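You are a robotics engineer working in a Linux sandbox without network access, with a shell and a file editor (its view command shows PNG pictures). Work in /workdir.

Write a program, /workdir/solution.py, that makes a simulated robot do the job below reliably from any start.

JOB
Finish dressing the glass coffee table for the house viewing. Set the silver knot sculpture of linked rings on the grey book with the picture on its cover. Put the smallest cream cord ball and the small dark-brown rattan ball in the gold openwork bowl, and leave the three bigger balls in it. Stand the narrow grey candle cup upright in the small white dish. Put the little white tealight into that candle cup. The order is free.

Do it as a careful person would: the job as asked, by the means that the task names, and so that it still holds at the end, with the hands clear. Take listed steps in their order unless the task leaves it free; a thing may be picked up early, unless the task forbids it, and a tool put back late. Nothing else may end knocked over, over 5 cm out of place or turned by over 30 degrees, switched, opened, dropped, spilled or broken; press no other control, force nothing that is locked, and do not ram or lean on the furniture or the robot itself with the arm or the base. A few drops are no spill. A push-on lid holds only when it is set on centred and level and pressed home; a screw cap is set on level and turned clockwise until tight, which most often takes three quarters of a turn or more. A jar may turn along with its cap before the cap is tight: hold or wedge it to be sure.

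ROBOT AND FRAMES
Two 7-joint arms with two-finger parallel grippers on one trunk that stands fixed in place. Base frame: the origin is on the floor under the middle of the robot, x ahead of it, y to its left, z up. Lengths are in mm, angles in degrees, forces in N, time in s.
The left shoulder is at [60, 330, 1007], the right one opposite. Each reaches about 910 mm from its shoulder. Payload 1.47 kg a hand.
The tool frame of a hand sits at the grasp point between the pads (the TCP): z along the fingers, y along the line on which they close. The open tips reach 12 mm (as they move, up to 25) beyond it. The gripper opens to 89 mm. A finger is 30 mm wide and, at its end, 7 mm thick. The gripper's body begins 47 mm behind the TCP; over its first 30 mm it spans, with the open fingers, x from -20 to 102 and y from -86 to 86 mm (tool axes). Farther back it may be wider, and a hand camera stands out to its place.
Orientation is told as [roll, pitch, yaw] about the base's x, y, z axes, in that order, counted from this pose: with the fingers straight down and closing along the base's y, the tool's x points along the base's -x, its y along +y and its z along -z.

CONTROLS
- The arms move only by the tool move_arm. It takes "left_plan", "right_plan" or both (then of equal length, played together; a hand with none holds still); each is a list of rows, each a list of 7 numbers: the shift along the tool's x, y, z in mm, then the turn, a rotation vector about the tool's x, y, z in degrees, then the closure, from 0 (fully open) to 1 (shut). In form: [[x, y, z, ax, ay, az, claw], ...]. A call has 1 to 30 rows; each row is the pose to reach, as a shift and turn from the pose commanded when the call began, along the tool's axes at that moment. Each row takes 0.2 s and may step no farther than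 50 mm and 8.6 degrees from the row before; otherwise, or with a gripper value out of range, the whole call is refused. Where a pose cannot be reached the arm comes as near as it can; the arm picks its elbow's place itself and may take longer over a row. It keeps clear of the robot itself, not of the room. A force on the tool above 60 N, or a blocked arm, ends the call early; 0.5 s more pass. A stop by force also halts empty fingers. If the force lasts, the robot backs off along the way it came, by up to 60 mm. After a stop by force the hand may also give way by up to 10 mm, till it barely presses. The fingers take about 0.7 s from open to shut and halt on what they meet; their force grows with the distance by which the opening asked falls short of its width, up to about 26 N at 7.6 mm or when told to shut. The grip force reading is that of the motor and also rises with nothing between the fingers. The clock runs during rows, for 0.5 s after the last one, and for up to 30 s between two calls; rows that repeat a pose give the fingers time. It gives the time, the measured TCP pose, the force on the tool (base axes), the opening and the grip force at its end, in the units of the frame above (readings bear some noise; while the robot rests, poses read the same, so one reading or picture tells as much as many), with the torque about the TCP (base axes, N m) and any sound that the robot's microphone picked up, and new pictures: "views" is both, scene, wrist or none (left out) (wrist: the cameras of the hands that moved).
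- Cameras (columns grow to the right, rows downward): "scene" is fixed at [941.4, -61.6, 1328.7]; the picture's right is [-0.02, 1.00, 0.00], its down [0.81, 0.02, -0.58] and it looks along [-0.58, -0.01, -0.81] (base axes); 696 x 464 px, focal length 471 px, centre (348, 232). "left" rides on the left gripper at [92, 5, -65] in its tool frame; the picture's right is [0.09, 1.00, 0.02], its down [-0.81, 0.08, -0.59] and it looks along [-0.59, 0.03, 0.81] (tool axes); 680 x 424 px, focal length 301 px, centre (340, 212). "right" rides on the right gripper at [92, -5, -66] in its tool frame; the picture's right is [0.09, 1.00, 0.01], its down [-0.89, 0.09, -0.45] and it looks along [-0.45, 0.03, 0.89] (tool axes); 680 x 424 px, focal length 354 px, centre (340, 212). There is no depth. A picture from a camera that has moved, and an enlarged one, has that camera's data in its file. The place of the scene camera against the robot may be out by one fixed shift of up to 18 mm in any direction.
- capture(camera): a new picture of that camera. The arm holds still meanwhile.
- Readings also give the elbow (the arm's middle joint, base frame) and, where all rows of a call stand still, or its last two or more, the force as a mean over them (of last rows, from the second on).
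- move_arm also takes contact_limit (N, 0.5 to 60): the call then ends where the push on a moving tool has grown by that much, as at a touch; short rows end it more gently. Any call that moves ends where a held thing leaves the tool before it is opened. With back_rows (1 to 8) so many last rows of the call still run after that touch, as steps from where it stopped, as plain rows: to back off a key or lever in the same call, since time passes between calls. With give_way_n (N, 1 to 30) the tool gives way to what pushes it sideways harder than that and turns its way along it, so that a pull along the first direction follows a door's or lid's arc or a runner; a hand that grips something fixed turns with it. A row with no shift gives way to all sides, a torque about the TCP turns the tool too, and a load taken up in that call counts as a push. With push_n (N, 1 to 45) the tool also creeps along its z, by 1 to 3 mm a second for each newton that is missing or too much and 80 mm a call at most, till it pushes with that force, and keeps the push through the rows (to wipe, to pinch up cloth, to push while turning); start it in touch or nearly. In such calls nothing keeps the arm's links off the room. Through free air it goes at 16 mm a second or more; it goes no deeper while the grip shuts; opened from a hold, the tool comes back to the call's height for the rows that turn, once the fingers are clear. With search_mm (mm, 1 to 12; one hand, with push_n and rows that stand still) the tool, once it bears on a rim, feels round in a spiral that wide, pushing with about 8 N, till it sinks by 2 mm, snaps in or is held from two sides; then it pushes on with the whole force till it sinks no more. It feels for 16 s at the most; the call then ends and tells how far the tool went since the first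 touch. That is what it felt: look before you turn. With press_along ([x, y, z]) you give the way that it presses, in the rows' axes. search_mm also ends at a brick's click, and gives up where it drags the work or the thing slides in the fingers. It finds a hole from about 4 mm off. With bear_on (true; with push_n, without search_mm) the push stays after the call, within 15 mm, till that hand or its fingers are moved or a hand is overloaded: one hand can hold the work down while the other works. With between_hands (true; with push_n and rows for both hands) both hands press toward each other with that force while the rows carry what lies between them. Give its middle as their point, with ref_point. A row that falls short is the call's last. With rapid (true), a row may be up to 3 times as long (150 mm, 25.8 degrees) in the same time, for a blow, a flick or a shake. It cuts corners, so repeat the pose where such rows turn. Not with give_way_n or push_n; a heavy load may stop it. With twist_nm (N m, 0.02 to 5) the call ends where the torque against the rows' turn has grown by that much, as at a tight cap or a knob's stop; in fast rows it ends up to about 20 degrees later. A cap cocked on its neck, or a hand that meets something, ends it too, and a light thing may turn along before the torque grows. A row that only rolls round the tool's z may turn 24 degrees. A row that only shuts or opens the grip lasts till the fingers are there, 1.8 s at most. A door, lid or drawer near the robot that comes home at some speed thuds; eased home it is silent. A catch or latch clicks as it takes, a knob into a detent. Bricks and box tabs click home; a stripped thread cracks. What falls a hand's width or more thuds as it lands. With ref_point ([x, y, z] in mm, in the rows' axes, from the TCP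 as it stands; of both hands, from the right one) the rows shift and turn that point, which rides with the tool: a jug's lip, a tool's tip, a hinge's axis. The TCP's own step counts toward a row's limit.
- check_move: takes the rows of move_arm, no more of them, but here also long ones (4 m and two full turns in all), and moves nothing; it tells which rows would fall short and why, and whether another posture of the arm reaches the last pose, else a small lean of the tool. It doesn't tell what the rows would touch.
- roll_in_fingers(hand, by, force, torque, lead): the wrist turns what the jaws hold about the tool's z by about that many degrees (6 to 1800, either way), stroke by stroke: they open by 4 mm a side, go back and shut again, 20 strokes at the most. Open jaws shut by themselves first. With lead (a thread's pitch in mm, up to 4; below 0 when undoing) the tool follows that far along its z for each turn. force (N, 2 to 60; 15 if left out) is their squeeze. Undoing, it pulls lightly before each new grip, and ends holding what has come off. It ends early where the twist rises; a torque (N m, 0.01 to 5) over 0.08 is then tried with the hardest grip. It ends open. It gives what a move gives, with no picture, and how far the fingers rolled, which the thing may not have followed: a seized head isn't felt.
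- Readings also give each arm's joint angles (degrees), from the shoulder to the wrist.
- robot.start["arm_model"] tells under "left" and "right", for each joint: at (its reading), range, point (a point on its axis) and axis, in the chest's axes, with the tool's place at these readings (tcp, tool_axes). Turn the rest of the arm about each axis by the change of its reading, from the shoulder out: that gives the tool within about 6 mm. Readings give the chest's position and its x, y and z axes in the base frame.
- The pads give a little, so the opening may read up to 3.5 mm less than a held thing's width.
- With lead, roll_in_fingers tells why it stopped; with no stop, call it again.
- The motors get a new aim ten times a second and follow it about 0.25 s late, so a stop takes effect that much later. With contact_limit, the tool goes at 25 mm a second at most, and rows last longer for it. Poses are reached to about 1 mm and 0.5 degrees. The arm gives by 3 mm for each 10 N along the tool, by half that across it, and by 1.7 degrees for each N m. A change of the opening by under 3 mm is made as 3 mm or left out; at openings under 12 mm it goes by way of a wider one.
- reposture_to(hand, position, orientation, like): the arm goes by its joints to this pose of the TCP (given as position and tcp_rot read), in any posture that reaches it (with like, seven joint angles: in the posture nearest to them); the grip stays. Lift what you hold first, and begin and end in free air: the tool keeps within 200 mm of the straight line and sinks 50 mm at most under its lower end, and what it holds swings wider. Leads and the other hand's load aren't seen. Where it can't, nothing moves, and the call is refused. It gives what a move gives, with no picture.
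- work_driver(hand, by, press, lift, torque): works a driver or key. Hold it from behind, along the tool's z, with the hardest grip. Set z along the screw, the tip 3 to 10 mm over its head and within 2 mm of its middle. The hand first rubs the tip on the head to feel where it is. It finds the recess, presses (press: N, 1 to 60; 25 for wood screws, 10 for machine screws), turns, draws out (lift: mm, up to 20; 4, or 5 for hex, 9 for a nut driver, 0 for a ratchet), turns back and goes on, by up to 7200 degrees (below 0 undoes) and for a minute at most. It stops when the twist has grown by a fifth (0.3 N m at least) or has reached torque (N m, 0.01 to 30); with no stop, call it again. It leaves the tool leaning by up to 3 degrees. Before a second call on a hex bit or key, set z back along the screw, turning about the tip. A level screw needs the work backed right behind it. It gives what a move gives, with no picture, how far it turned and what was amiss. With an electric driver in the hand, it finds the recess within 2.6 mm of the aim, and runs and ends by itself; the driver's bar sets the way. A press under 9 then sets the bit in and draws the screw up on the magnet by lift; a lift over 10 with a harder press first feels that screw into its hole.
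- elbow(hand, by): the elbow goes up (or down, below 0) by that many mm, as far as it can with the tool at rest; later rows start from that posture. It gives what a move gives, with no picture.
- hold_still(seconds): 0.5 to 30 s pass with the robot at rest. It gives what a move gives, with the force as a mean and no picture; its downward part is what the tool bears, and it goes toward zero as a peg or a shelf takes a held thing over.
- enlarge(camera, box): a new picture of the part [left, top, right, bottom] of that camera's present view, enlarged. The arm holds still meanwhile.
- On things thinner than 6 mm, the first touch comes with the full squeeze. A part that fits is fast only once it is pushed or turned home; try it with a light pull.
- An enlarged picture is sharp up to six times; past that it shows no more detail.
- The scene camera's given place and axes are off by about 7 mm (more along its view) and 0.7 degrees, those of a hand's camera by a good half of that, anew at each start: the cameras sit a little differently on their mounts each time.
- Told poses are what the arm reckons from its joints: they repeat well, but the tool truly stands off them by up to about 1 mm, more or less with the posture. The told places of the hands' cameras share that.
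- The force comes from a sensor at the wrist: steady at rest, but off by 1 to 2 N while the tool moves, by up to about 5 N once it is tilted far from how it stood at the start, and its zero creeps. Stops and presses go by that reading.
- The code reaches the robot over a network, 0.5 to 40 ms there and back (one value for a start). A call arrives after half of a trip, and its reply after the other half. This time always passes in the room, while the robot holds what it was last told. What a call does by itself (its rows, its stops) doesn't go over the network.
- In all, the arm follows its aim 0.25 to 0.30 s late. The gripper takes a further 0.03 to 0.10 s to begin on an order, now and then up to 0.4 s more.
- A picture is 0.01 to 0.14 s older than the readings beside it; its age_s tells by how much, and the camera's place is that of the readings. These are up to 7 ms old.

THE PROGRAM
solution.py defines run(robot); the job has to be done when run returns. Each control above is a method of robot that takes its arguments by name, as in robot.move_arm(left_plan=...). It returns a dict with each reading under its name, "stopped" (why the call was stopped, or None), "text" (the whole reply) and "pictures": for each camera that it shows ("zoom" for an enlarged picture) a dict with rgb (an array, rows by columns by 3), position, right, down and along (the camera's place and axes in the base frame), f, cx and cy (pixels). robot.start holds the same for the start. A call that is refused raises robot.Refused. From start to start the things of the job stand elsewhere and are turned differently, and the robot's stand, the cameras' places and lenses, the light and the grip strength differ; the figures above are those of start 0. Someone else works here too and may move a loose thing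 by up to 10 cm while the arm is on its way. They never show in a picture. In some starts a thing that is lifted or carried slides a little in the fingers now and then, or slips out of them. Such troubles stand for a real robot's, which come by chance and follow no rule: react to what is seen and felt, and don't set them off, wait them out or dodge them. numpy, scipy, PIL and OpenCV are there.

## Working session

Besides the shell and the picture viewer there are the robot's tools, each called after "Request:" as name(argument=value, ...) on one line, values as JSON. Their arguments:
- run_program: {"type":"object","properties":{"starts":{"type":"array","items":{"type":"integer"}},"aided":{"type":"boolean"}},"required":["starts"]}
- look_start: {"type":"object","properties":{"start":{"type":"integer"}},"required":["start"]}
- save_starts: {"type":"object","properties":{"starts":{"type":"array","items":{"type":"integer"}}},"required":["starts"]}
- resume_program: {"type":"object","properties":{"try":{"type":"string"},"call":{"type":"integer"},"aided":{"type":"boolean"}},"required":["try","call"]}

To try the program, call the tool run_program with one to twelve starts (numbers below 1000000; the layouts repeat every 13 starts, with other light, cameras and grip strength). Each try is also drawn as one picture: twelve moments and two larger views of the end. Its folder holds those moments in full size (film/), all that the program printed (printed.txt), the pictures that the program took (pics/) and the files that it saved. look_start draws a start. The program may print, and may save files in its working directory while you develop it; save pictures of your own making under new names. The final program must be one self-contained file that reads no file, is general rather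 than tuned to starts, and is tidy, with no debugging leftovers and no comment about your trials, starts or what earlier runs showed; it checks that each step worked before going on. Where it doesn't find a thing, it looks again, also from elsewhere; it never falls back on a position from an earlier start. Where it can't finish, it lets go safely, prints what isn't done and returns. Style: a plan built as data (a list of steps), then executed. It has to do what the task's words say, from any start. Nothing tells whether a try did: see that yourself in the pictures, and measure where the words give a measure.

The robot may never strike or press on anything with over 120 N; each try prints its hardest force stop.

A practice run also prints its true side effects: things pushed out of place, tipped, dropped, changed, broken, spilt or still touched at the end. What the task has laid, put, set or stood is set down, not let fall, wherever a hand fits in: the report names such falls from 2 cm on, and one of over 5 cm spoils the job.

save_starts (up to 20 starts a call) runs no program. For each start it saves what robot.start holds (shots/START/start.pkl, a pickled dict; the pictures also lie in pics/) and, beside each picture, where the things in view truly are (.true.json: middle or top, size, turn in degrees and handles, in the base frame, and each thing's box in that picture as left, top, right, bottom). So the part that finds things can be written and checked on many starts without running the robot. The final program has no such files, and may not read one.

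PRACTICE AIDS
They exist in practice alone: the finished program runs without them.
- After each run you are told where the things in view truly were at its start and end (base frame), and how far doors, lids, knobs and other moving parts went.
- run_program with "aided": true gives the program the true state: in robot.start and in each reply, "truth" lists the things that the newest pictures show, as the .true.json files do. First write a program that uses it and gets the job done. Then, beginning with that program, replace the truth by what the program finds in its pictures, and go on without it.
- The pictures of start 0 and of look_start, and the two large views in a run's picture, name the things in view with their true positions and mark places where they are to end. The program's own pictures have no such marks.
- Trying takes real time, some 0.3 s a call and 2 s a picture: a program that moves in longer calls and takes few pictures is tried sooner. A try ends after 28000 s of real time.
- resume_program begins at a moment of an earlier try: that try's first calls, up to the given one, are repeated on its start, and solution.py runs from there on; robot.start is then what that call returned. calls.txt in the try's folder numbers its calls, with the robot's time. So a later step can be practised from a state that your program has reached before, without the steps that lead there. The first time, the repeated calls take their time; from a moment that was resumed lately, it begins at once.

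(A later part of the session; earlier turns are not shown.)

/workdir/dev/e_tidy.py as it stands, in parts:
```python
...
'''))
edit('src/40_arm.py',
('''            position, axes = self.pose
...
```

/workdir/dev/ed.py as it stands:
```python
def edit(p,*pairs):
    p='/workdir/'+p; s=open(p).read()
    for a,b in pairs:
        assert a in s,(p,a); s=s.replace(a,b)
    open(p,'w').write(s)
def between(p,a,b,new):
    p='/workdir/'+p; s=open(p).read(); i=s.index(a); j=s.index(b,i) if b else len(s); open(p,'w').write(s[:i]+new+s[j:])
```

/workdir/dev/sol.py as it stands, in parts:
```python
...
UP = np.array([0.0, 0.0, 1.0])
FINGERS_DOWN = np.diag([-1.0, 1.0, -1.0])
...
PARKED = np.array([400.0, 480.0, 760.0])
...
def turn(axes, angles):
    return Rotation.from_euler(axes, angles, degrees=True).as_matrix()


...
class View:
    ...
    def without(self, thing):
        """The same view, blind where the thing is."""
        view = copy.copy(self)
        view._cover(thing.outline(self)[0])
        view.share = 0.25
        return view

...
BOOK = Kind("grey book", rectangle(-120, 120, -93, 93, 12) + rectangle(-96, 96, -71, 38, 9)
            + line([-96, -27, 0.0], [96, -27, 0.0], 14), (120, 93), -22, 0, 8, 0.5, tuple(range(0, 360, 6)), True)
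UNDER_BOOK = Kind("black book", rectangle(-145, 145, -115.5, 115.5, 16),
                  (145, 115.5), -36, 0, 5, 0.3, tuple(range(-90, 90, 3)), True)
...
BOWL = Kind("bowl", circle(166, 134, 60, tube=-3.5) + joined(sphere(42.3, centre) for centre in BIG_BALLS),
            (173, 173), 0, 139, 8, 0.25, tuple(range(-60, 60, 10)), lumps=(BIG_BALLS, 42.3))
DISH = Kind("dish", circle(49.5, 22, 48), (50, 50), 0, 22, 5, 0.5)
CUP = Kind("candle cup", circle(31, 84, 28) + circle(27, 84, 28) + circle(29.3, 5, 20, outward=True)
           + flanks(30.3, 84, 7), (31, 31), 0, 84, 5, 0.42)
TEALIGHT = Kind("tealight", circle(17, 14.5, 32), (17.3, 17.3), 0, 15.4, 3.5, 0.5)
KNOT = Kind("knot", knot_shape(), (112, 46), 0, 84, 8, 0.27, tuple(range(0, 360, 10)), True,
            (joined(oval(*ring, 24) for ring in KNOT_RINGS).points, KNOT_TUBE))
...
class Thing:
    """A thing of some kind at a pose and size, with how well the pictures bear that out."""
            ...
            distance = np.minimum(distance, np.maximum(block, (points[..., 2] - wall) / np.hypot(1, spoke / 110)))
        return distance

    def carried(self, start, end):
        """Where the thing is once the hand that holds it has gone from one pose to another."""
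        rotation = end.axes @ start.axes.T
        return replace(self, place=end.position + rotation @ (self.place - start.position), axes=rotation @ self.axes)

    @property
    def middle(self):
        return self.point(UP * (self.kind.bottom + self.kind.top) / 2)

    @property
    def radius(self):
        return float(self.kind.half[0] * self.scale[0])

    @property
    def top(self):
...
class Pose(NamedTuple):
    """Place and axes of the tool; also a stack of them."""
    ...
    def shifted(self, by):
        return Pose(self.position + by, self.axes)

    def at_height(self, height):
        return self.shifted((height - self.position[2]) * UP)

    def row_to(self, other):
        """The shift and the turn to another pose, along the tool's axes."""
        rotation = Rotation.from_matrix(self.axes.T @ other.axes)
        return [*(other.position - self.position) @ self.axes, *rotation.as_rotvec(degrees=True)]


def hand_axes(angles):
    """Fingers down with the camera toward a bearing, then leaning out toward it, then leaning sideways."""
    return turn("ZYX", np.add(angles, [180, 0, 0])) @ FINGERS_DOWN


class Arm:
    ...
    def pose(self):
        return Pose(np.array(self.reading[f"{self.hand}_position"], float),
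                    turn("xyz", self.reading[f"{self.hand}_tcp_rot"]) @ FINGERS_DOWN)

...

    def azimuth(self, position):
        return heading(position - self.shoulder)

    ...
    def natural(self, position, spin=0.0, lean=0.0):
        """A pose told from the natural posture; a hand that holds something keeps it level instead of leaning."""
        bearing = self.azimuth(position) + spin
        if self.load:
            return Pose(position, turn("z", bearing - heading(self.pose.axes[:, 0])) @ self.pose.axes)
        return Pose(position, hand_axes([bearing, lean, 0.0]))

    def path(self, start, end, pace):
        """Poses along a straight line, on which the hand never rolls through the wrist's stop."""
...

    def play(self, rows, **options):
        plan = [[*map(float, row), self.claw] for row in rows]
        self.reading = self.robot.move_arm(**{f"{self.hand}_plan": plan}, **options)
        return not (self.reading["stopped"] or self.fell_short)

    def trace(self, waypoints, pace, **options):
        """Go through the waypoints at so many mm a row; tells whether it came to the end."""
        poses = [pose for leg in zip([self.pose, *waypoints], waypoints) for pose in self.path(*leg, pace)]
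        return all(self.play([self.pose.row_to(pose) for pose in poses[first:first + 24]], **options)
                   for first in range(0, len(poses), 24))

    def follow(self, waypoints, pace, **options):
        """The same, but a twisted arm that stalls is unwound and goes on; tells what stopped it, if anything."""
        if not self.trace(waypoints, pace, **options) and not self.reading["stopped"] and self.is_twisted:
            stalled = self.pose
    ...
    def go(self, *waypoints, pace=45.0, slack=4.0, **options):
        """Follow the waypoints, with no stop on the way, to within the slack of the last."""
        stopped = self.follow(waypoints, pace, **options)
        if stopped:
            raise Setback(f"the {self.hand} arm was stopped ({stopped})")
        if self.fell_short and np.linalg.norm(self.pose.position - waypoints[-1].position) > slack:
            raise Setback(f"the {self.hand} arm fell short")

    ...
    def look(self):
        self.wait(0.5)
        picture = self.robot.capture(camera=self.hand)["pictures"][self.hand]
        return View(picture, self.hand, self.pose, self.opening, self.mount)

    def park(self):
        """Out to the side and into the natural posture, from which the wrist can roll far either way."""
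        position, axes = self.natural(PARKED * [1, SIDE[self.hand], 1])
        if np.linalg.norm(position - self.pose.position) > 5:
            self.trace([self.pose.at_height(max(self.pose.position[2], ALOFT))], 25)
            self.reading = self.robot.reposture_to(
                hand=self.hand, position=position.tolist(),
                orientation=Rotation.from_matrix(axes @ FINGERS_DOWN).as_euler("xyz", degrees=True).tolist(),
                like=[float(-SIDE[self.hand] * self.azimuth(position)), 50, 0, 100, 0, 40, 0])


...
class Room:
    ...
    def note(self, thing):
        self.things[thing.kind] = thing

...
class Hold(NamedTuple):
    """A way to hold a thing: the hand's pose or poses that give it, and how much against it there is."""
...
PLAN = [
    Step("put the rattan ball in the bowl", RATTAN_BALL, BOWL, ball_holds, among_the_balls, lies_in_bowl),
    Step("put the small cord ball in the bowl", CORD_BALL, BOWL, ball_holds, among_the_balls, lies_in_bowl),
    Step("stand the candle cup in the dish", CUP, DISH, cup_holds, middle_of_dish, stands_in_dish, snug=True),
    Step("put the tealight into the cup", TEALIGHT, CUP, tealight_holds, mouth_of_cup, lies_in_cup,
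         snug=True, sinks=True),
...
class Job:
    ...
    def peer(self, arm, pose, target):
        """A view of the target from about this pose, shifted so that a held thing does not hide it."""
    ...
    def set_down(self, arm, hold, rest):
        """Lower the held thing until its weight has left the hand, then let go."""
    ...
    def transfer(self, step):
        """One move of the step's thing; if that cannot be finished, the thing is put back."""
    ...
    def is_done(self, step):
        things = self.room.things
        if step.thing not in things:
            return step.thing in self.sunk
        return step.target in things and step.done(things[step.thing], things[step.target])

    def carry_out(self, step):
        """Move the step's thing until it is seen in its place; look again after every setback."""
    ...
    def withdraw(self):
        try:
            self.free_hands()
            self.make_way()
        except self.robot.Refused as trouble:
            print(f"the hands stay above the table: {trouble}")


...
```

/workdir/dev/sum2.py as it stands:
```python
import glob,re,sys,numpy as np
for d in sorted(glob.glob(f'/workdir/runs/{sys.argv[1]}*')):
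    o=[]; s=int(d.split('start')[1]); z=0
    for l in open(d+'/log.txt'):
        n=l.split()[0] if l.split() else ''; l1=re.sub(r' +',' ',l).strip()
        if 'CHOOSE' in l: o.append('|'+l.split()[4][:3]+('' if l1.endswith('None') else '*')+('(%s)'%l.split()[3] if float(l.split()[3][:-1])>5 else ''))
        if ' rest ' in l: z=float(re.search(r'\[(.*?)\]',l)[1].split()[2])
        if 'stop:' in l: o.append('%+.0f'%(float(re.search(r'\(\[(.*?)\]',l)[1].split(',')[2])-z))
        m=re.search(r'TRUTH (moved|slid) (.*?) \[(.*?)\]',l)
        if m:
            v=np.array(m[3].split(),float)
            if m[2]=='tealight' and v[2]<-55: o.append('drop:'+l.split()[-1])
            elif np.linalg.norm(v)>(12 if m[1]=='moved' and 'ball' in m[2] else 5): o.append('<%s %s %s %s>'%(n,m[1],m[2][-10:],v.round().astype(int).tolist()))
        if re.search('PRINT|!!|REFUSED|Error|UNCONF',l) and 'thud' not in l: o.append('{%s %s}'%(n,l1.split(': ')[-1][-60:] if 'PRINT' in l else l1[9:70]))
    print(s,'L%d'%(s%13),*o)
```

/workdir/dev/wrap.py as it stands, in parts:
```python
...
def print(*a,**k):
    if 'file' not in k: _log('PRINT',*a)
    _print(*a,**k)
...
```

```bash
cd /workdir && awk '$1>=112' runs/026_start210/joints.txt | sed 's/  */ /g; s/ E .*//' | cut -c1-170; python dev/sum2.py 026
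```

```text
112 move r [ 440. -304.6 651.2] spin60 lean[3. 0.] spare223 J [-15, 32, 10, 143, -35, 5, -35]
115 move r [ 439.8 -305.4 680.2] spin60 lean[3. 0.] spare223 J [-21, 27, 17, 145, -32, 10, -38]
116 repo r [ 399.6 -480.3 759.7] spin0 lean[ 0. -0.] spare189 J [-24, 7, 0, 150, 0, 23, -1]
117 move l [331.9 250.3 597.2] spin-4 lean[20. -0.] spare23 J [8, 57, 6, 160, 2, -57, -11]
120 move l [331.4 249.1 524.1] spin-3 lean[20. 0.] spare24 J [55, 84, -27, 145, -17, -68, 45]
123 move l [331.6 249.7 524.7] spin-4 lean[20. 0.] spare24 J [55, 84, -28, 146, -17, -68, 45]
124 move l [330.8 248.7 510.7] spin-3 lean[20. 0.] spare23 J [56, 88, -27, 143, -16, -68, 47]
125 move l [331.4 249.9 451.6] spin-3 lean[20. 0.] spare23 J [54, 97, -24, 132, -12, -66, 47]
126 move l [331.4 249.9 451.7] spin-3 lean[20. 0.] spare23 J [54, 97, -24, 132, -12, -66, 47]
129 move l [331.3 250. 463.6] spin-3 lean[20. 0.] spare23 J [54, 95, -24, 134, -12, -66, 47]
130 move l [330.4 249.4 576.9] spin-3 lean[20. -0.] spare21 J [59, 76, -33, 154, -22, -68, 47]
131 move l [682.3 177.3 577.2] spin4 lean[20. -0.] spare114 J [-1, 69, 12, 86, -60, 10, 50]
134 move l [743.6 177.7 500.8] spin3 lean[20. 0.] spare26 J [0, 94, 20, 52, -49, 20, 30]
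138 move l [742.7 176.6 463.7] spin3 lean[20. 0.] spare9 J [2, 104, 22, 38, -46, 22, 24]
139 move l [743.2 176.7 459.7] spin3 lean[20. 0.] spare6 J [3, 106, 23, 36, -45, 23, 23]
140 move l [743.2 176.7 459.7] spin3 lean[20. 0.] spare6 J [2, 106, 23, 36, -45, 23, 22]
141 move l [742.7 176.9 597.5] spin3 lean[20. 0.] spare68 J [-3, 75, 19, 73, -49, 19, 33]
142 move l [743.1 176.7 597.4] spin3 lean[20. 0.] spare67 J [-3, 75, 19, 72, -49, 19, 33]
143 move l [748.8 152.2 622.4] spin-63 lean[7. 0.] spare8 J [-2, 89, 42, 39, -42, 59, -54]
146 move l [695. 186.9 623.1] spin0 lean[28. 0.] spare139 J [9, 62, -4, 93, -57, -6, 54]
149 move l [759.2 196. 623.6] spin63 lean[ 7. -0.] spare9 J [8, 82, 10, 42, -21, 54, 74]
152 move l [343.2 83. 598.2] spin1 lean[10. -0.] spare92 J [65, 52, -32, 139, -56, -29, 61]
155 move l [343.3 79.1 456.9] spin2 lean[10. 0.] spare93 J [64, 81, -26, 119, -40, -36, 58]
158 move l [343.1 79.6 456.7] spin2 lean[10. 0.] spare93 J [64, 81, -26, 119, -40, -36, 58]
159 move l [343.8 79.8 442.5] spin1 lean[10. -0.] spare92 J [65, 84, -26, 116, -39, -36, 59]
160 move l [344.1 79.7 422. ] spin1 lean[10. 0.] spare94 J [63, 87, -25, 113, -38, -36, 59]
161 move l [343.8 79.8 421.8] spin1 lean[10. 0.] spare94 J [63, 87, -25, 113, -38, -36, 59]
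164 move l [343.9 80.3 433.9] spin1 lean[10. 0.] spare94 J [64, 85, -26, 115, -39, -36, 58]
165 move l [343.6 80.5 557. ] spin1 lean[10. 0.] spare93 J [66, 62, -31, 134, -51, -34, 61]
166 move l [708.6 176.4 557.7] spin3 lean[10. 0.] spare57 J [-4, 79, 23, 69, -44, 30, 27]
169 move l [739.5 177.5 550. ] spin3 lean[11. 0.] spare28 J [-1, 86, 24, 55, -41, 35, 22]
172 move l [739.2 177.3 510.6] spin3 lean[10. 1.] spare12 J [1, 96, 25, 44, -39, 36, 17]
173 move l [739. 177.2 510.2] spin3 lean[10. 0.] spare11 J [1, 96, 25, 42, -39, 37, 17]
174 move l [739. 177.2 510.2] spin3 lean[10. 0.] spare11 J [1, 96, 25, 42, -39, 37, 17]
175 move l [737.3 177.4 597.1] spin2 lean[10. 1.] spare44 J [-5, 78, 27, 63, -43, 37, 23]
176 move l [748.8 151.9 636.6] spin-63 lean[7. 0.] spare12 J [-3, 86, 41, 44, -42, 58, -53]
179 move l [694.3 187.2 635.8] spin0 lean[28. 0.] spare145 J [8, 60, -2, 96, -52, -6, 48]
182 move l [756.2 195.3 634.7] spin63 lean[ 7. -0.] spare13 J [9, 79, 8, 46, -18, 53, 73]
185 move l [508.6 259.8 597.3] spin-68 lean[ 1. -10.] spare246 J [-4, 48, 5, 121, -82, 5, 3]
188 move l [509.4 260.1 528.1] spin-68 lean[ 0. -10.] spare227 J [1, 62, 0, 109, -97, 2, 21]
191 move l [508.6 260.6 527.3] spin-68 lean[ 0. -10.] spare228 J [1, 62, 0, 109, -98, 2, 22]
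192 move l [508.2 259.9 512.5] spin-68 lean[ -0. -10.] spare218 J [1, 64, 0, 106, -97, 2, 22]
193 move l [508.9 259.8 469.4] spin-68 lean[ 0. -10.] spare191 J [0, 73, 1, 98, -105, 4, 28]
194 move l [508.6 260. 469.5] spin-67 lean[ 0. -10.] spare191 J [0, 73, 1, 98, -105, 4, 28]
197 move l [508.2 260. 480.9] spin-67 lean[ 0. -10.] spare199 J [0, 70, 1, 101, -104, 3, 27]
198 move l [508.9 259.7 568.1] spin-67 lean[ 0. -10.] spare246 J [0, 54, 0, 116, -87, 3, 11]
199 move l [533.1 85.9 566.9] spin10 lean[ 0. -10.] spare144 J [15, 61, 14, 98, -48, 31, 48]
202 move l [533.9 55.1 567.7] spin13 lean[ 0. -10.] spare128 J [18, 63, 15, 94, -46, 34, 49]
204 move l [533.1 55.2 531.6] spin13 lean[ 0. -10.] spare114 J [19, 69, 14, 90, -46, 32, 49]
205 move l [532.4 54.9 528.4] spin13 lean[ 0. -10.] spare114 J [19, 69, 13, 89, -46, 32, 49]
206 move l [533. 54.7 528.2] spin13 lean[ 0. -10.] spare113 J [19, 69, 13, 89, -46, 32, 49]
207 move l [532.9 55. 597.5] spin13 lean[ 0. -10.] spare139 J [17, 58, 16, 97, -44, 35, 48]
208 move l [532.9 55. 597.5] spin13 lean[ 0. -10.] spare139 J [17, 58, 16, 97, -44, 35, 48]
209 move l [537. 40.7 676.6] spin-63 lean[6. 0.] spare169 J [-9, 56, 41, 105, -49, 37, -34]
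212 move l [506.9 87.7 676.1] spin0 lean[24. 0.] spare188 J [40, 41, -20, 131, -43, -20, 44]
215 move l [561.5 88.1 675.8] spin62 lean[6. 0.] spare170 J [29, 44, -2, 108, -8, 26, 71]
218 move l [561.3 88.1 680.4] spin62 lean[6. 0.] spare171 J [29, 43, -2, 109, -8, 26, 71]
219 repo l [399.3 479.8 760.4] spin-0 lean[0. 0.] spare189 J [-22, 7, -1, 150, 1, 23, -1]
210 L2 |rat -3 |cor -7 |can -0 |tea drop:90 |kno +1
```

```bash
cd /workdir && cat > dev/t_unwind.py <<'EOF'

def run(robot):
    job = Job(robot); arm = job.arms[0]; arm.claw = 1.0
    job.room.table = 392.0
    arm.grip_view = arm.look(); arm.load = Thing(CUP, np.array([333.0, 185, 392]))
    arm.go(arm.pose.shifted(12 * UP), pace=4)
    arm.go(arm.pose.at_height(575), pace=25)
    rest = arm.natural(np.array([742.6, 177.5, 459.4]), 4)
    arm.go(Pose(np.array([683.0, 177, 577]), rest.axes), pace=30, slack=np.inf)
    arm.go(rest.at_height(577), rest.shifted(40 * UP), pace=25)
    job.set_down(arm, Hold(rest, 61), rest)
    job.withdraw()
EOF
cat dev/sol.py dev/t_unwind.py dev/wrap.py > solution.py
```

```text
(no output)
```

Request:
resume_program(try="025_start210", call=151, aided=true)

```text
start 210: the program crashed; ended at 249 s after 8 calls; force stops 0; side effects: votive is still touched; picture: runs/027_start210/film.png
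truly, at the start (base frame, mm): knot sculpture middle [525.0, 264.0, 435.0], turned 174.0 degrees; grey design book middle [538.0, 71.0, 440.0], turned 85.0 degrees; small cotton cord ball middle [304.0, -71.0, 422.0], turned 84.0 degrees; small rattan ball middle [682.0, -162.0, 422.0], turned 84.0 degrees; narrow candle cup middle [330.0, 251.0, 434.0], turned 75.0 degrees; trinket dish top [742.0, 178.0, 400.0], turned -77.0 degrees; tealight middle [347.0, 78.0, 400.0], turned -11.0 degrees; votive top [330.0, 251.0, 396.0], turned 75.0 degrees; medium cotton cord ball middle [525.0, -259.0, 466.0], turned -154.0 degrees; openwork bowl middle [487.0, -288.0, 460.0], turned -149.0 degrees; medium cotton cord ball middle [442.0, -273.0, 465.0], turned -147.0 degrees; medium twine ball middle [495.0, -335.0, 464.0], turned -152.0 degrees; grey design book cover middle [537.0, 72.0, 450.0], turned to -0.0 degrees (shut 0.0, open 175.0); black photo book cover middle [514.0, 51.0, 428.0], turned to -0.0 degrees (shut 0.0, open 175.0); glass coffee table middle [511.0, -116.0, 199.0], turned 84.0 degrees; black photo book middle [512.0, 51.0, 411.0], turned -95.0 degrees
truly, at the end (base frame, mm): knot sculpture middle [525.0, 264.0, 435.0], turned 174.0 degrees; grey design book middle [538.0, 71.0, 440.0], turned 85.0 degrees; small cotton cord ball middle [426.0, -341.0, 479.0], turned 73.0 degrees; small rattan ball middle [566.0, -319.0, 478.0], turned 65.0 degrees; narrow candle cup middle [684.0, 178.0, 663.0], turned 95.0 degrees; trinket dish top [742.0, 178.0, 400.0], turned -77.0 degrees; tealight middle [347.0, 78.0, 400.0], turned -11.0 degrees; trinket dish middle [742.0, 178.0, 403.0], turned -77.0 degrees; grey design book cover middle [537.0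, 72.0, 450.0], turned to -0.0 degrees (shut 0.0, open 175.0); black photo book cover middle [514.0, 51.0, 428.0], turned to -0.0 degrees (shut 0.0, open 175.0); medium twine ball middle [496.0, -336.0, 464.0], turned -151.0 degrees; black photo book middle [512.0, 51.0, 411.0], turned -95.0 degrees; medium cotton cord ball middle [443.0, -273.0, 465.0], turned -145.0 degrees; openwork bowl middle [488.0, -290.0, 460.0], turned -148.0 degrees; medium cotton cord ball middle [526.0, -260.0, 466.0], turned -156.0 degrees
truly, parts that move: grey design book cover turns from 0 (shut) to 175 (open) degrees: -0 at the start, -0 to -0 on the way, -0 at the end; black photo book cover turns from 0 (shut) to 175 (open) degrees: -0 at the start, -0 to -0 on the way, -0 at the end
Traceback (most recent call last):
  File "solution.py", line 1362, in run
    try: _run(_Spy(robot))
         ~~~~^^^^^^^^^^^^^
  File "solution.py", line 1279, in run
    arm.go(rest.at_height(577), rest.shifted(40 * UP), pace=25)
    ~~~~~~^^^^^^^^^^^^^^^^^^^^^^^^^^^^^^^^^^^^^^^^^^^^^^^^^^^^^
  File "solution.py", line 678, in go
    stopped = self.follow(waypoints, pace, **options)
  File "solution.py", line 671, in follow
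    self.park()
    ~~~~~~~~~^^
  File "solution.py", line 701, in park
    self.reading = self.robot.reposture_to(
                   ~~~~~~~~~~~~~~~~~~~~~~~^
  File "solution.py", line 1318, in call
    try: r=f(**k)
           ~^^^^^
Refused: it found no way there; nothing moved
```

```bash
cd /workdir && d=$(ls -d runs/027*); sed 's/  */ /g; s/ E .*//' $d/joints.txt | cut -c1-170; sed 's/  */ /g' $d/log.txt | cut -c1-200; cp dev/sol.py solution.py
```

```text
3 move l [332.4 184.6 462.7] spin-2 lean[20. 0.] spare32 J [-4, 72, 16, 125, -171, 34, 140]
4 move l [331.4 184.6 575.2] spin-2 lean[20. 0.] spare31 J [-7, 49, 21, 141, -164, 27, 140]
5 move l [682.9 176.9 578.5] spin5 lean[20. 0.] spare114 J [22, 97, -47, 28, -122, -45, 169]
6 move l [684.3 177.3 579.2] spin5 lean[20. 0.] spare114 J [22, 97, -48, 28, -121, -45, 169]
7 move l [683.8 177.3 680.1] spin5 lean[20. 0.] spare147 J [32, 78, -50, 55, -115, -48, 154]
 3 241.5 TRUTH moved narrow candle cup [ 0. 0. 12.] -> [332.0, 185.0, 446.0] 0
 4 243.1 TRUTH moved narrow candle cup [ -1. 0. 112.] -> [331.0, 185.0, 558.0] 0
 5 246.4 TRUTH moved narrow candle cup [352. -8. 3.] -> [683.0, 177.0, 561.0] 0
 6 247.3 !! left hand out of reach, approached as far as the arm can row 1 (row 1: the arm is stretched; short by 19.0 mm and 0.0 degrees)
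 7 248.9 TRUTH moved narrow candle cup [ 0. 1. 101.] -> [684.0, 178.0, 663.0] 0
 7 248.9 REFUSED reposture_to it found no way there; nothing moved
 7 248.9 Traceback (most recent call last):
 File "solution.py", line 1362, in run
 try: _run(_Spy(robot))
 ~~~~^^^^^^^^^^^^^
 File "solution.py", line 1279, in run
 arm.go(rest.at_height(577), rest.shifted(40 * UP), pace=25)
 ~~~~~~^^^^^^^^^^^^^^^^^^^^^^^^^^^^^^^^^^^^^^^^^^^^^^^^^^^^^
 File "solution.py", line 678, in go
 stopped = self.follow(waypoints, pace, **options)
 File "solution.py", line 671, in follow
 self.park()
 ~~~~~~~~~^^
 File "solution.py", line 701, in park
 self.reading = self.robot.reposture_to(
 ~~~~~~~~~~~~~~~~~~~~~~~^
 hand=self.hand, position=position.tolist(),
 ^^^^^^^^^^^^^^^^^^^^^^^^^^^^^^^^^^^^^^^^^^^
 orientation=Rotation.from_matrix(axes @ FINGERS_DOWN).as_euler("xyz", degrees=True).tolist(),
 ^^^^^^^^^^^^^^^^^^^^^^^^^^^^^^^^^^^^^^^^^^^^^^^^^^^^^^^^^^^^^^^^^^^^^^^^^^^^^^^^^^^^^^^^^^^^^
 like=[float(-SIDE[self.hand] * self.azimuth(position)), 50, 0, 100, 0, 40, 0])
 ^^^^^^^^^^^^^^^^^^^^^^^^^^^^^^^^^^^^^^^^^^^^^^^^^^^^^^^^^^^^^^^^^^^^^^^^^^^^^^
 File "solution.py", line 1318, in call
 try: r=f(**k)
 ~^^^^^
 ~~~~~~~~~~~~^^
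Refused: it found no way there; nothing moved

 7 248.9 END cpu 1
```

```bash
cd /workdir && cat > dev/t_unwind2.py <<'EOF'

def attempt(arm, name, pose, like):
    try:
        arm.reading = arm.robot.reposture_to(hand=arm.hand, position=pose.position.tolist(),
            orientation=Rotation.from_matrix(pose.axes @ FINGERS_DOWN).as_euler("xyz", degrees=True).tolist(), **(dict(like=[float(v) for v in like]) if like else {}))
        print(name, "ok", np.round(arm.reading["left_joint angles"]), arm.reading["t"], arm.opening)
    except arm.robot.Refused as e:
        print(name, "refused")
    return not arm.is_twisted

def run(robot):
    job = Job(robot); arm = job.arms[0]
    job.room.table = 392.0
    if arm.opening < 70:
        arm.claw = 1.0; arm.grip_view = arm.look(); arm.load = Thing(CUP, np.array([333.0, 185, 392]))
    arm.go(arm.pose.at_height(575), pace=25)
    rest = arm.natural(np.array([742.6, 177.5, 459.4]), 4, 20)
    arm.trace([Pose(np.array([683.0, 177, 577]), rest.axes)], 30)
    arm.trace([arm.pose.at_height(680)], 25)
    print(np.round(arm.reading["left_joint angles"]), arm.reading["t"])
    park = arm.natural(PARKED)
    nat = lambda p: [-arm.azimuth(p.position), 50, 0, 100, 0, 40, 0]
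    if attempt(arm, "park", park, nat(park)): return
    if attempt(arm, "here", arm.pose, nat(arm.pose)): return
    print(arm.trace([park], 30), np.round(arm.reading["left_joint angles"]), arm.pose.position, arm.reading["t"])
    if attempt(arm, "at park", park, nat(park)): return
    if attempt(arm, "at park higher", park.shifted(60 * UP), nat(park)): return
    if attempt(arm, "free", park, None): return
EOF
cat dev/sol.py dev/t_unwind2.py dev/wrap.py > solution.py
```

```text
(no output)
```

Request:
resume_program(try="025_start210", call=151, aided=true)

```text
start 210: the program ran to its end; ended at 253 s after 11 calls; force stops 0; side effects: votive is still touched; picture: runs/028_start210/film.png
truly, at the start (base frame, mm): knot sculpture middle [525.0, 264.0, 435.0], turned 174.0 degrees; grey design book middle [538.0, 71.0, 440.0], turned 85.0 degrees; small cotton cord ball middle [304.0, -71.0, 422.0], turned 84.0 degrees; small rattan ball middle [682.0, -162.0, 422.0], turned 84.0 degrees; narrow candle cup middle [330.0, 251.0, 434.0], turned 75.0 degrees; trinket dish top [742.0, 178.0, 400.0], turned -77.0 degrees; tealight middle [347.0, 78.0, 400.0], turned -11.0 degrees; votive top [330.0, 251.0, 396.0], turned 75.0 degrees; medium cotton cord ball middle [525.0, -259.0, 466.0], turned -154.0 degrees; openwork bowl middle [487.0, -288.0, 460.0], turned -149.0 degrees; medium cotton cord ball middle [442.0, -273.0, 465.0], turned -147.0 degrees; medium twine ball middle [495.0, -335.0, 464.0], turned -152.0 degrees; grey design book cover middle [537.0, 72.0, 450.0], turned to -0.0 degrees (shut 0.0, open 175.0); black photo book cover middle [514.0, 51.0, 428.0], turned to -0.0 degrees (shut 0.0, open 175.0); glass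 coffee table middle [511.0, -116.0, 199.0], turned 84.0 degrees; black photo book middle [512.0, 51.0, 411.0], turned -95.0 degrees
truly, at the end (base frame, mm): knot sculpture middle [525.0, 264.0, 435.0], turned 174.0 degrees; grey design book middle [538.0, 71.0, 440.0], turned 85.0 degrees; small cotton cord ball middle [426.0, -341.0, 479.0], turned 73.0 degrees; small rattan ball middle [566.0, -319.0, 478.0], turned 65.0 degrees; narrow candle cup middle [400.0, 480.0, 743.0], turned 127.0 degrees; trinket dish top [742.0, 178.0, 400.0], turned -77.0 degrees; tealight middle [347.0, 78.0, 400.0], turned -11.0 degrees; medium twine ball middle [496.0, -336.0, 464.0], turned -151.0 degrees; medium cotton cord ball middle [443.0, -273.0, 465.0], turned -145.0 degrees; openwork bowl middle [488.0, -290.0, 460.0], turned -148.0 degrees; medium cotton cord ball middle [526.0, -260.0, 466.0], turned -156.0 degrees
truly, parts that move: grey design book cover turns from 0 (shut) to 175 (open) degrees: -0 at the start, -0 to -0 on the way, -0 at the end; black photo book cover turns from 0 (shut) to 175 (open) degrees: -0 at the start, -0 to -0 on the way, -0 at the end
[  30.   76.  -44.   55. -123.  -45.  157.] 246.7
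park refused
here refused
True [ -27.   12.   -9.  143. -128.   -8.  118.] [399.2 480.3 759.9] 250.5
at park refused
at park higher refused
free ok [-94.  17.  55. 152. -99.   7.  78.] 252.6 59.5
```

Request:
resume_program(try="025_start210", call=145, aided=true)

```text
start 210: the program ran to its end; ended at 241 s after 4 calls; force stops 0; side effects: none; picture: runs/029_start210/film.png
truly, at the start (base frame, mm): knot sculpture middle [525.0, 264.0, 435.0], turned 174.0 degrees; grey design book middle [538.0, 71.0, 440.0], turned 85.0 degrees; small cotton cord ball middle [304.0, -71.0, 422.0], turned 84.0 degrees; small rattan ball middle [682.0, -162.0, 422.0], turned 84.0 degrees; narrow candle cup middle [330.0, 251.0, 434.0], turned 75.0 degrees; trinket dish top [742.0, 178.0, 400.0], turned -77.0 degrees; tealight middle [347.0, 78.0, 400.0], turned -11.0 degrees; votive top [330.0, 251.0, 396.0], turned 75.0 degrees; medium cotton cord ball middle [525.0, -259.0, 466.0], turned -154.0 degrees; openwork bowl middle [487.0, -288.0, 460.0], turned -149.0 degrees; medium cotton cord ball middle [442.0, -273.0, 465.0], turned -147.0 degrees; medium twine ball middle [495.0, -335.0, 464.0], turned -152.0 degrees; grey design book cover middle [537.0, 72.0, 450.0], turned to -0.0 degrees (shut 0.0, open 175.0); black photo book cover middle [514.0, 51.0, 428.0], turned to -0.0 degrees (shut 0.0, open 175.0); glass coffee table middle [511.0, -116.0, 199.0], turned 84.0 degrees; black photo book middle [512.0, 51.0, 411.0], turned -95.0 degrees
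truly, at the end (base frame, mm): knot sculpture middle [525.0, 264.0, 435.0], turned 174.0 degrees; grey design book middle [538.0, 71.0, 440.0], turned 85.0 degrees; small cotton cord ball middle [426.0, -341.0, 479.0], turned 73.0 degrees; small rattan ball middle [566.0, -319.0, 478.0], turned 65.0 degrees; narrow candle cup middle [332.0, 185.0, 434.0], turned 73.0 degrees; trinket dish top [742.0, 178.0, 400.0], turned -77.0 degrees; tealight middle [347.0, 78.0, 400.0], turned -11.0 degrees; votive top [332.0, 185.0, 396.0], turned 73.0 degrees; medium twine ball middle [496.0, -336.0, 464.0], turned -151.0 degrees; medium cotton cord ball middle [443.0, -273.0, 465.0], turned -145.0 degrees; openwork bowl middle [488.0, -290.0, 460.0], turned -148.0 degrees; medium cotton cord ball middle [526.0, -260.0, 466.0], turned -156.0 degrees
truly, parts that move: grey design book cover turns from 0 (shut) to 175 (open) degrees: -0 at the start, -0 to -0 on the way, -0 at the end; black photo book cover turns from 0 (shut) to 175 (open) degrees: -0 at the start, -0 to -0 on the way, -0 at the end
[ 37.  88. -72.  56. -92. -58. 151.] 237.4
park ok [-24.   7.  -0. 150.   0.  23.  -0.] 241.1 88.9
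```

```bash
cd /workdir && python - <<'EOF'
s=open('/workdir/dev/t_unwind2.py').read()
i=s.index('    if attempt(arm, "park"')
s=s[:i]+'''    out = arm.natural(np.array([560.0, 400, 740]))
    if attempt(arm, "out lean20", out, nat(out)): return
    print(arm.trace([out], 30), np.round(arm.reading["left_joint angles"]), arm.pose.position, arm.reading["t"])
    if attempt(arm, "at out", out, nat(out)): return
    flat = Pose(PARKED, hand_axes([arm.azimuth(PARKED), 0, 0]))
    if attempt(arm, "park lean0", flat, nat(flat)): return
    print(arm.trace([flat], 30), np.round(arm.reading["left_joint angles"]), arm.pose.position, arm.reading["t"])
    if attempt(arm, "at park lean0", flat, nat(flat)): return
'''
open('/workdir/dev/t_unwind3.py','w').write(s)
EOF
cat dev/sol.py dev/t_unwind3.py dev/wrap.py > solution.py
```

```text
(no output)
```

Request:
resume_program(try="025_start210", call=151, aided=true)

```text
start 210: the program ran to its end; ended at 251 s after 11 calls; force stops 0; side effects: votive is still touched; picture: runs/030_start210/film.png
truly, at the start (base frame, mm): knot sculpture middle [525.0, 264.0, 435.0], turned 174.0 degrees; grey design book middle [538.0, 71.0, 440.0], turned 85.0 degrees; small cotton cord ball middle [304.0, -71.0, 422.0], turned 84.0 degrees; small rattan ball middle [682.0, -162.0, 422.0], turned 84.0 degrees; narrow candle cup middle [330.0, 251.0, 434.0], turned 75.0 degrees; trinket dish top [742.0, 178.0, 400.0], turned -77.0 degrees; tealight middle [347.0, 78.0, 400.0], turned -11.0 degrees; votive top [330.0, 251.0, 396.0], turned 75.0 degrees; medium cotton cord ball middle [525.0, -259.0, 466.0], turned -154.0 degrees; openwork bowl middle [487.0, -288.0, 460.0], turned -149.0 degrees; medium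 cotton cord ball middle [442.0, -273.0, 465.0], turned -147.0 degrees; medium twine ball middle [495.0, -335.0, 464.0], turned -152.0 degrees; grey design book cover middle [537.0, 72.0, 450.0], turned to -0.0 degrees (shut 0.0, open 175.0); black photo book cover middle [514.0, 51.0, 428.0], turned to -0.0 degrees (shut 0.0, open 175.0); glass coffee table middle [511.0, -116.0, 199.0], turned 84.0 degrees; black photo book middle [512.0, 51.0, 411.0], turned -95.0 degrees
truly, at the end (base frame, mm): knot sculpture middle [525.0, 264.0, 435.0], turned 174.0 degrees; grey design book middle [538.0, 71.0, 440.0], turned 85.0 degrees; small cotton cord ball middle [426.0, -341.0, 479.0], turned 73.0 degrees; small rattan ball middle [566.0, -319.0, 478.0], turned 65.0 degrees; narrow candle cup middle [394.0, 477.0, 744.0], turned 126.0 degrees; trinket dish top [742.0, 178.0, 400.0], turned -77.0 degrees; tealight middle [347.0, 78.0, 400.0], turned -11.0 degrees; votive top [382.0, 472.0, 708.0], turned 126.0 degrees; medium twine ball middle [496.0, -336.0, 464.0], turned -151.0 degrees; medium cotton cord ball middle [443.0, -273.0, 465.0], turned -145.0 degrees; openwork bowl middle [488.0, -290.0, 460.0], turned -148.0 degrees; medium cotton cord ball middle [526.0, -260.0, 466.0], turned -156.0 degrees
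truly, parts that move: grey design book cover turns from 0 (shut) to 175 (open) degrees: -0 at the start, -0 to -0 on the way, -0 at the end; black photo book cover turns from 0 (shut) to 175 (open) degrees: -0 at the start, -0 to -0 on the way, -0 at the end
[  30.   76.  -44.   55. -122.  -45.  157.] 246.9
out lean20 refused
True [  11.   38.  -32.  112. -123.  -24.  125.] [560.2 400.  741.2] 249.4
at out refused
park lean0 refused
True [  14.   38.  -51.  120. -136.  -43.  138.] [399.4 479.5 759.3] 251.4
at park lean0 refused
```

```bash
cd /workdir && python - <<'EOF'
import sys; sys.path.insert(0,'/workdir/dev')
from ed import *
between('src/40_arm.py','''    @property
    def is_twisted''','    def azimuth','')
between('src/40_arm.py','    def play(self','    def go(','''    def play(self, rows, **options):
        plan = [[*map(float, row), self.claw] for row in rows]
        self.reading = self.robot.move_arm(**{f"{self.hand}_plan": plan}, **options)

    def follow(self, waypoints, pace, **options):
        """Go through the waypoints at so many mm a row, as far as the arm can; tells what stopped it, if anything."""
        poses = [pose for leg in zip([self.pose, *waypoints], waypoints) for pose in self.path(*leg, pace)]
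        for first in range(0, len(poses), 24):
            self.play([self.pose.row_to(pose) for pose in poses[first:first + 24]], **options)
            if self.reading["stopped"] or self.fell_short:
                break
        return self.reading["stopped"]

''')
edit('src/40_arm.py',('self.trace([self.pose.at_height(max','self.follow([self.pose.at_height(max'),
('"""Out to the side and into the natural posture, from which the wrist can roll far either way."""',
 '"""Out to the side and back into the natural posture, from which straight moves let the joints drift."""'))
EOF
sh dev/build.sh; cat > dev/t_putback.py <<'EOF'

def run(robot):
    job = Job(robot); arm = job.arms[0]; room = job.room
    room.table = 392.0
    T = lambda k, p, yaw=0: room.note(Thing(k, np.array(p, float), turn("z", yaw)))
    T(BOOK, [538, 71, 451], 85); T(UNDER_BOOK, [512, 51, 429], 85); T(BOWL, [488, -290, 392], -148); T(DISH, [742, 178, 392.5])
    T(CUP, [333, 185, 392]); T(KNOT, [525, 264, 392], 174); T(TEALIGHT, [347, 78, 392])
    room.footholds = [t.place[:2] for t in room.things.values()]
    arm.claw = 1.0; arm.grip_view = arm.look(); arm.load = room[CUP]
    step, hold = PLAN[2], Hold(arm.pose, 61)
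    job.choose = lambda step: (arm, hold, None); job.pick_up = lambda *a: None
    try: job.transfer(step)
    except Setback as e: print("setback", e)
    del job.choose, job.pick_up
    job.carry_out(step); print(job.is_done(step))
    job.withdraw()
EOF
cat dev/sol.py dev/t_putback.py dev/wrap.py > solution.py
```

```text
(no output)
```

Request:
resume_program(try="025_start210", call=151, aided=true)

```text
start 210: the program ran to its end; ended at 425 s after 128 calls; force stops 0; side effects: none; picture: runs/031_start210/film.png
truly, at the start (base frame, mm): knot sculpture middle [525.0, 264.0, 435.0], turned 174.0 degrees; grey design book middle [538.0, 71.0, 440.0], turned 85.0 degrees; small cotton cord ball middle [304.0, -71.0, 422.0], turned 84.0 degrees; small rattan ball middle [682.0, -162.0, 422.0], turned 84.0 degrees; narrow candle cup middle [330.0, 251.0, 434.0], turned 75.0 degrees; trinket dish top [742.0, 178.0, 400.0], turned -77.0 degrees; tealight middle [347.0, 78.0, 400.0], turned -11.0 degrees; votive top [330.0, 251.0, 396.0], turned 75.0 degrees; medium cotton cord ball middle [525.0, -259.0, 466.0], turned -154.0 degrees; openwork bowl middle [487.0, -288.0, 460.0], turned -149.0 degrees; medium cotton cord ball middle [442.0, -273.0, 465.0], turned -147.0 degrees; medium twine ball middle [495.0, -335.0, 464.0], turned -152.0 degrees; grey design book cover middle [537.0, 72.0, 450.0], turned to -0.0 degrees (shut 0.0, open 175.0); black photo book cover middle [514.0, 51.0, 428.0], turned to -0.0 degrees (shut 0.0, open 175.0); glass coffee table middle [511.0, -116.0, 199.0], turned 84.0 degrees; black photo book middle [512.0, 51.0, 411.0], turned -95.0 degrees
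truly, at the end (base frame, mm): knot sculpture middle [525.0, 264.0, 435.0], turned 174.0 degrees; grey design book middle [538.0, 71.0, 440.0], turned 85.0 degrees; small cotton cord ball middle [426.0, -341.0, 479.0], turned 73.0 degrees; small rattan ball middle [566.0, -319.0, 478.0], turned 65.0 degrees; narrow candle cup middle [740.0, 167.0, 441.0], turned 93.0 degrees; trinket dish top [740.0, 171.0, 400.0], turned -77.0 degrees; tealight middle [347.0, 78.0, 400.0], turned -11.0 degrees; votive top [740.0, 167.0, 403.0], turned 93.0 degrees; medium twine ball middle [496.0, -336.0, 464.0], turned -151.0 degrees; medium cotton cord ball middle [443.0, -273.0, 465.0], turned -145.0 degrees; openwork bowl middle [488.0, -290.0, 460.0], turned -148.0 degrees; medium cotton cord ball middle [526.0, -260.0, 466.0], turned -156.0 degrees
truly, parts that move: grey design book cover turns from 0 (shut) to 175 (open) degrees: -0 at the start, -0 to -0 on the way, -0 at the end; black photo book cover turns from 0 (shut) to 175 (open) degrees: -0 at the start, -0 to -0 on the way, -0 at the end
setback the dish is not where it was
stand the candle cup in the dish: the dish is not where it was
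True
```

```bash
cd /workdir && d=$(ls -d runs/031*); sed 's/  */ /g; s/ E .*//' $d/joints.txt | cut -c1-170; sed 's/  */ /g' $d/log.txt | grep -v " fit \|TRUTH moved" | cut -c1-200; cp dev/sol.py solution.py
```

```text
3 move l [332.4 184.6 462.7] spin-2 lean[20. 0.] spare32 J [-4, 72, 16, 125, -171, 34, 140]
4 move l [331.6 184.6 574.9] spin-2 lean[20. 0.] spare31 J [-6, 49, 21, 141, -164, 27, 140]
5 move l [682.1 148.7 576. ] spin6 lean[20. 0.] spare108 J [-5, 72, 22, 83, -73, 17, 57]
8 move l [739.2 172.7 498.7] spin3 lean[20. 0.] spare29 J [-4, 95, 27, 52, -62, 22, 35]
12 move l [738.8 173.2 463.1] spin3 lean[20. 0.] spare10 J [-1, 105, 29, 39, -58, 24, 28]
13 move l [739.9 172.7 458.5] spin3 lean[20. 0.] spare7 J [0, 108, 30, 35, -56, 25, 25]
14 move l [739.9 172.7 458.5] spin3 lean[20. 0.] spare7 J [0, 108, 30, 35, -56, 25, 25]
15 move l [739.6 172.2 597.1] spin3 lean[20. -0.] spare69 J [-8, 77, 28, 72, -62, 24, 39]
16 move l [739.6 172.1 596.7] spin3 lean[20. -0.] spare69 J [-8, 77, 28, 72, -62, 24, 39]
17 move l [745.3 148.3 624.3] spin-63 lean[7. 0.] spare12 J [-5, 89, 48, 43, -50, 59, -52]
20 move l [691.4 183.3 623.7] spin-0 lean[28. -0.] spare141 J [-3, 63, 10, 89, -84, 3, 70]
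23 move l [755.2 192.4 624.4] spin64 lean[ 7. -0.] spare11 J [3, 83, 23, 43, -35, 56, 79]
26 move l [755.2 192.7 679.9] spin63 lean[7. 0.] spare22 J [2, 74, 23, 52, -34, 57, 80]
27 repo l [399.9 480.3 760. ] spin-0 lean[ 0. -0.] spare190 J [-24, 7, 0, 150, 0, 23, 0]
28 move l [741. 166.4 597.6] spin4 lean[25. 0.] spare78 J [13, 71, 0, 80, -11, 4, 14]
31 move l [738. 167.2 529. ] spin3 lean[25. -0.] spare50 J [13, 83, -1, 69, -11, 3, 13]
34 move l [738.1 167.1 529.3] spin3 lean[25. -0.] spare51 J [13, 83, -1, 69, -11, 3, 13]
35 move l [737.3 166.2 513.2] spin3 lean[25. 0.] spare44 J [13, 87, 0, 66, -11, 3, 13]
36 move l [738. 167.7 459.9] spin3 lean[25. -0.] spare15 J [13, 100, 0, 48, -10, 7, 12]
37 move l [738.5 167. 460.4] spin3 lean[25. -0.] spare15 J [13, 100, 0, 48, -10, 7, 12]
40 move l [738.7 167.5 472.7] spin3 lean[25. -0.] spare21 J [13, 97, -1, 53, -10, 6, 13]
41 move l [737.9 167.6 576.1] spin3 lean[25. -0.] spare72 J [14, 74, -1, 78, -10, 3, 14]
42 move l [680.1 114.9 576.6] spin10 lean[25. 0.] spare108 J [25, 69, -7, 90, -7, -4, 21]
45 move l [738.9 166.4 501.2] spin4 lean[25. -0.] spare36 J [14, 90, -1, 62, -9, 4, 13]
49 move l [739.7 166.6 465.2] spin4 lean[25. -0.] spare16 J [13, 99, -1, 49, -9, 7, 12]
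50 move l [739.6 166.8 460.4] spin4 lean[25. -0.] spare14 J [13, 101, -1, 47, -9, 7, 12]
51 move l [739.6 166.8 460.3] spin4 lean[25. -0.] spare14 J [13, 101, -1, 47, -9, 7, 12]
52 move l [739.6 166. 597. ] spin4 lean[25. -0.] spare79 J [14, 71, -1, 80, -10, 4, 13]
53 move l [739.6 166. 596.9] spin4 lean[25. -0.] spare79 J [14, 71, -1, 80, -10, 4, 13]
54 move l [743.6 141.1 624.5] spin-63 lean[7. 0.] spare11 J [3, 83, 26, 44, -24, 54, -58]
57 move l [689.8 177.4 624. ] spin-0 lean[28. 0.] spare141 J [13, 60, -1, 100, -6, -9, 6]
60 move l [754.6 185.1 624.7] spin63 lean[7. 0.] spare12 J [22, 82, -20, 45, 17, 52, 61]
63 move l [746.8 135.2 619. ] spin-63 lean[ 7. -0.] spare7 J [10, 84, 11, 41, -5, 52, -65]
66 move l [693.5 172.1 619.4] spin0 lean[28. 0.] spare135 J [15, 62, 2, 98, 20, -8, -19]
69 move l [757.8 178.8 618.2] spin63 lean[ 7. -0.] spare6 J [25, 88, -32, 37, 31, 57, 58]
72 move l [742.8 140.9 597.7] spin-63 lean[ 7. -0.] spare7 J [16, 86, -5, 40, 14, 52, -72]
75 move l [687.7 178.4 597.1] spin-0 lean[28. 0.] spare133 J [14, 66, 7, 92, 49, -10, -48]
78 move l [753.3 183.7 597.8] spin63 lean[ 7. -0.] spare5 J [27, 93, -42, 36, 43, 58, 55]
81 move l [752.4 184.9 679.6] spin63 lean[ 7. -0.] spare22 J [34, 80, -46, 51, 45, 60, 50]
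82 repo l [399.6 480.5 760.2] spin-0 lean[0. 0.] spare189 J [-23, 7, -1, 150, 1, 23, -1]
83 move l [400.5 329.5 699.4] spin0 lean[25. 0.] spare61 J [1, 28, -1, 168, 0, -40, 1]
86 move l [620.9 330. 699.7] spin0 lean[25. 0.] spare243 J [0, 39, 0, 126, -1, -10, 1]
89 move l [598.8 159. 679.8] spin70 lean[5. 0.] spare159 J [42, 48, -24, 104, 24, 31, 57]
92 move l [619.9 -0.1 690.3] spin20 lean[25. 0.] spare150 J [46, 51, -15, 103, 3, 4, 26]
95 move l [480.1 -79.1 700.4] spin-50 lean[0. 0.] spare134 J [28, 47, 18, 98, -21, 39, -37]
98 move l [399.2 59.7 680.1] spin30 lean[25. 0.] spare62 J [71, 36, -20, 147, 20, -20, 28]
101 move l [419.9 190.1 699.8] spin100 lean[-0. 0.] spare209 J [69, 30, -40, 142, 53, 23, 62]
104 move l [419.8 190.3 699.6] spin100 lean[-0. 0.] spare208 J [69, 30, -40, 142, 53, 23, 61]
105 repo l [400. 480.4 759.9] spin0 lean[0. 0.] spare189 J [-23, 7, 0, 150, 0, 23, 0]
106 move r [ 399.4 -330.5 700. ] spin0 lean[25. 0.] spare61 J [3, 27, -4, 168, -2, -40, 2]
109 move r [ 621. -329.4 700.4] spin0 lean[25. 0.] spare243 J [0, 39, -1, 126, -4, -10, 3]
112 move r [ 600.8 -159.6 680.3] spin-70 lean[5. 0.] spare157 J [40, 48, -23, 104, 23, 31, 58]
115 move r [619.5 0.6 690.7] spin-20 lean[25. -0.] spare150 J [46, 51, -15, 103, 1, 4, 28]
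118 move r [481. 79.6 700.2] spin50 lean[0. 0.] spare134 J [27, 47, 19, 98, -23, 39, -36]
121 move r [400.4 -60.1 680.3] spin-30 lean[25. 0.] spare63 J [72, 36, -21, 147, 18, -20, 30]
124 move r [ 419.6 -190.6 699.2] spin-100 lean[-0. -0.] spare209 J [65, 28, -36, 142, 50, 22, 63]
127 move r [ 420.1 -190.5 699.5] spin-100 lean[-0. -0.] spare210 J [65, 28, -36, 142, 50, 22, 63]
128 repo r [ 399.7 -480.2 760.2] spin0 lean[ 0. -0.] spare189 J [-22, 7, -1, 150, 1, 23, -1]
 8 249.8 rest [738.8 172.9 458.7] 
 13 257.9 stop: stopped in row 12 (left hand): the force on the tool changed by as much as was asked; the commanded pose now l ([739.9, 172.7, 458.5], [-1.0, 1.4, 0.3])
 25 273.6 PRINT setback the dish is not where it was
 25 273.6 CHOOSE 0.0s candle cup left [740.6 166.5 455.2] spin3 lean[25. 0.] spare10 cost 2.8 None
 39 292.7 picked w 59.5 /62.0 23.7 candle cup [737.2 165.7 400. ] s0.61 k1.000 ERR [-1.8 -1.3 1. ]
 45 300.6 rest [739.1 166.4 460.3] 
 50 308.5 stop: stopped in row 10 (left hand): the force on the tool changed by as much as was asked; the commanded pose now l ([739.6, 166.8, 460.4], [-1.3, 1.7, 0.1])
 50 308.5 RELEASE [739.6 166.8 460.4] spin4 lean[25. -0.] spare14 w 59.5 [740.0, 167.0, 441.0] 0
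 62 324.2 PRINT stand the candle cup in the dish: the dish is not where it was
126 411.7 stock 7.1s table 392.9 [392.0, 528.0] grey book [538.9 71.3 451.7] s0.81 k1.014 ERR [0.9 0.3 0.5] yaw -0
126 411.7 PRINT True
128 424.8 END cpu 14
```

```bash
cd /workdir && python - <<'EOF'
s=open('/workdir/dev/t_putback.py').read()
s=s.replace('''    try: job.transfer(step)
''','''    def peer(arm, pose, target):
        arm.go(Pose(np.array([683.0, 177, 577]), arm.natural(np.array([742.6, 177.5, 459.4]), 4).axes), pace=30, slack=np.inf)
        return arm.look().without(arm.held)
    job.peer = peer
    try: job.transfer(step)
''').replace("    job.carry_out(step); print(job.is_done(step))\n","")
open('/workdir/dev/t_putback2.py','w').write(s)
EOF
cat dev/sol.py dev/t_putback2.py dev/wrap.py > solution.py
```

```text
(no output)
```

Request:
resume_program(try="025_start210", call=151, aided=true)

```text
start 210: the program ran to its end; ended at 270 s after 19 calls; force stops 0; side effects: none; picture: runs/032_start210/film.png
truly, at the start (base frame, mm): knot sculpture middle [525.0, 264.0, 435.0], turned 174.0 degrees; grey design book middle [538.0, 71.0, 440.0], turned 85.0 degrees; small cotton cord ball middle [304.0, -71.0, 422.0], turned 84.0 degrees; small rattan ball middle [682.0, -162.0, 422.0], turned 84.0 degrees; narrow candle cup middle [330.0, 251.0, 434.0], turned 75.0 degrees; trinket dish top [742.0, 178.0, 400.0], turned -77.0 degrees; tealight middle [347.0, 78.0, 400.0], turned -11.0 degrees; votive top [330.0, 251.0, 396.0], turned 75.0 degrees; medium cotton cord ball middle [525.0, -259.0, 466.0], turned -154.0 degrees; openwork bowl middle [487.0, -288.0, 460.0], turned -149.0 degrees; medium cotton cord ball middle [442.0,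 -273.0, 465.0], turned -147.0 degrees; medium twine ball middle [495.0, -335.0, 464.0], turned -152.0 degrees; grey design book cover middle [537.0, 72.0, 450.0], turned to -0.0 degrees (shut 0.0, open 175.0); black photo book cover middle [514.0, 51.0, 428.0], turned to -0.0 degrees (shut 0.0, open 175.0); glass coffee table middle [511.0, -116.0, 199.0], turned 84.0 degrees; black photo book middle [512.0, 51.0, 411.0], turned -95.0 degrees
truly, at the end (base frame, mm): knot sculpture middle [525.0, 264.0, 435.0], turned 174.0 degrees; grey design book middle [538.0, 71.0, 440.0], turned 85.0 degrees; small cotton cord ball middle [426.0, -341.0, 479.0], turned 73.0 degrees; small rattan ball middle [566.0, -319.0, 478.0], turned 65.0 degrees; narrow candle cup middle [333.0, 185.0, 434.0], turned 73.0 degrees; trinket dish top [742.0, 178.0, 400.0], turned -77.0 degrees; tealight middle [347.0, 78.0, 400.0], turned -11.0 degrees; votive top [333.0, 185.0, 396.0], turned 73.0 degrees; medium twine ball middle [496.0, -336.0, 464.0], turned -151.0 degrees; medium cotton cord ball middle [443.0, -273.0, 465.0], turned -145.0 degrees; openwork bowl middle [488.0, -290.0, 460.0], turned -148.0 degrees; medium cotton cord ball middle [526.0, -260.0, 466.0], turned -156.0 degrees
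truly, parts that move: grey design book cover turns from 0 (shut) to 175 (open) degrees: -0 at the start, -0 to -0 on the way, -0 at the end; black photo book cover turns from 0 (shut) to 175 (open) degrees: -0 at the start, -0 to -0 on the way, -0 at the end
setback the left arm fell short
```

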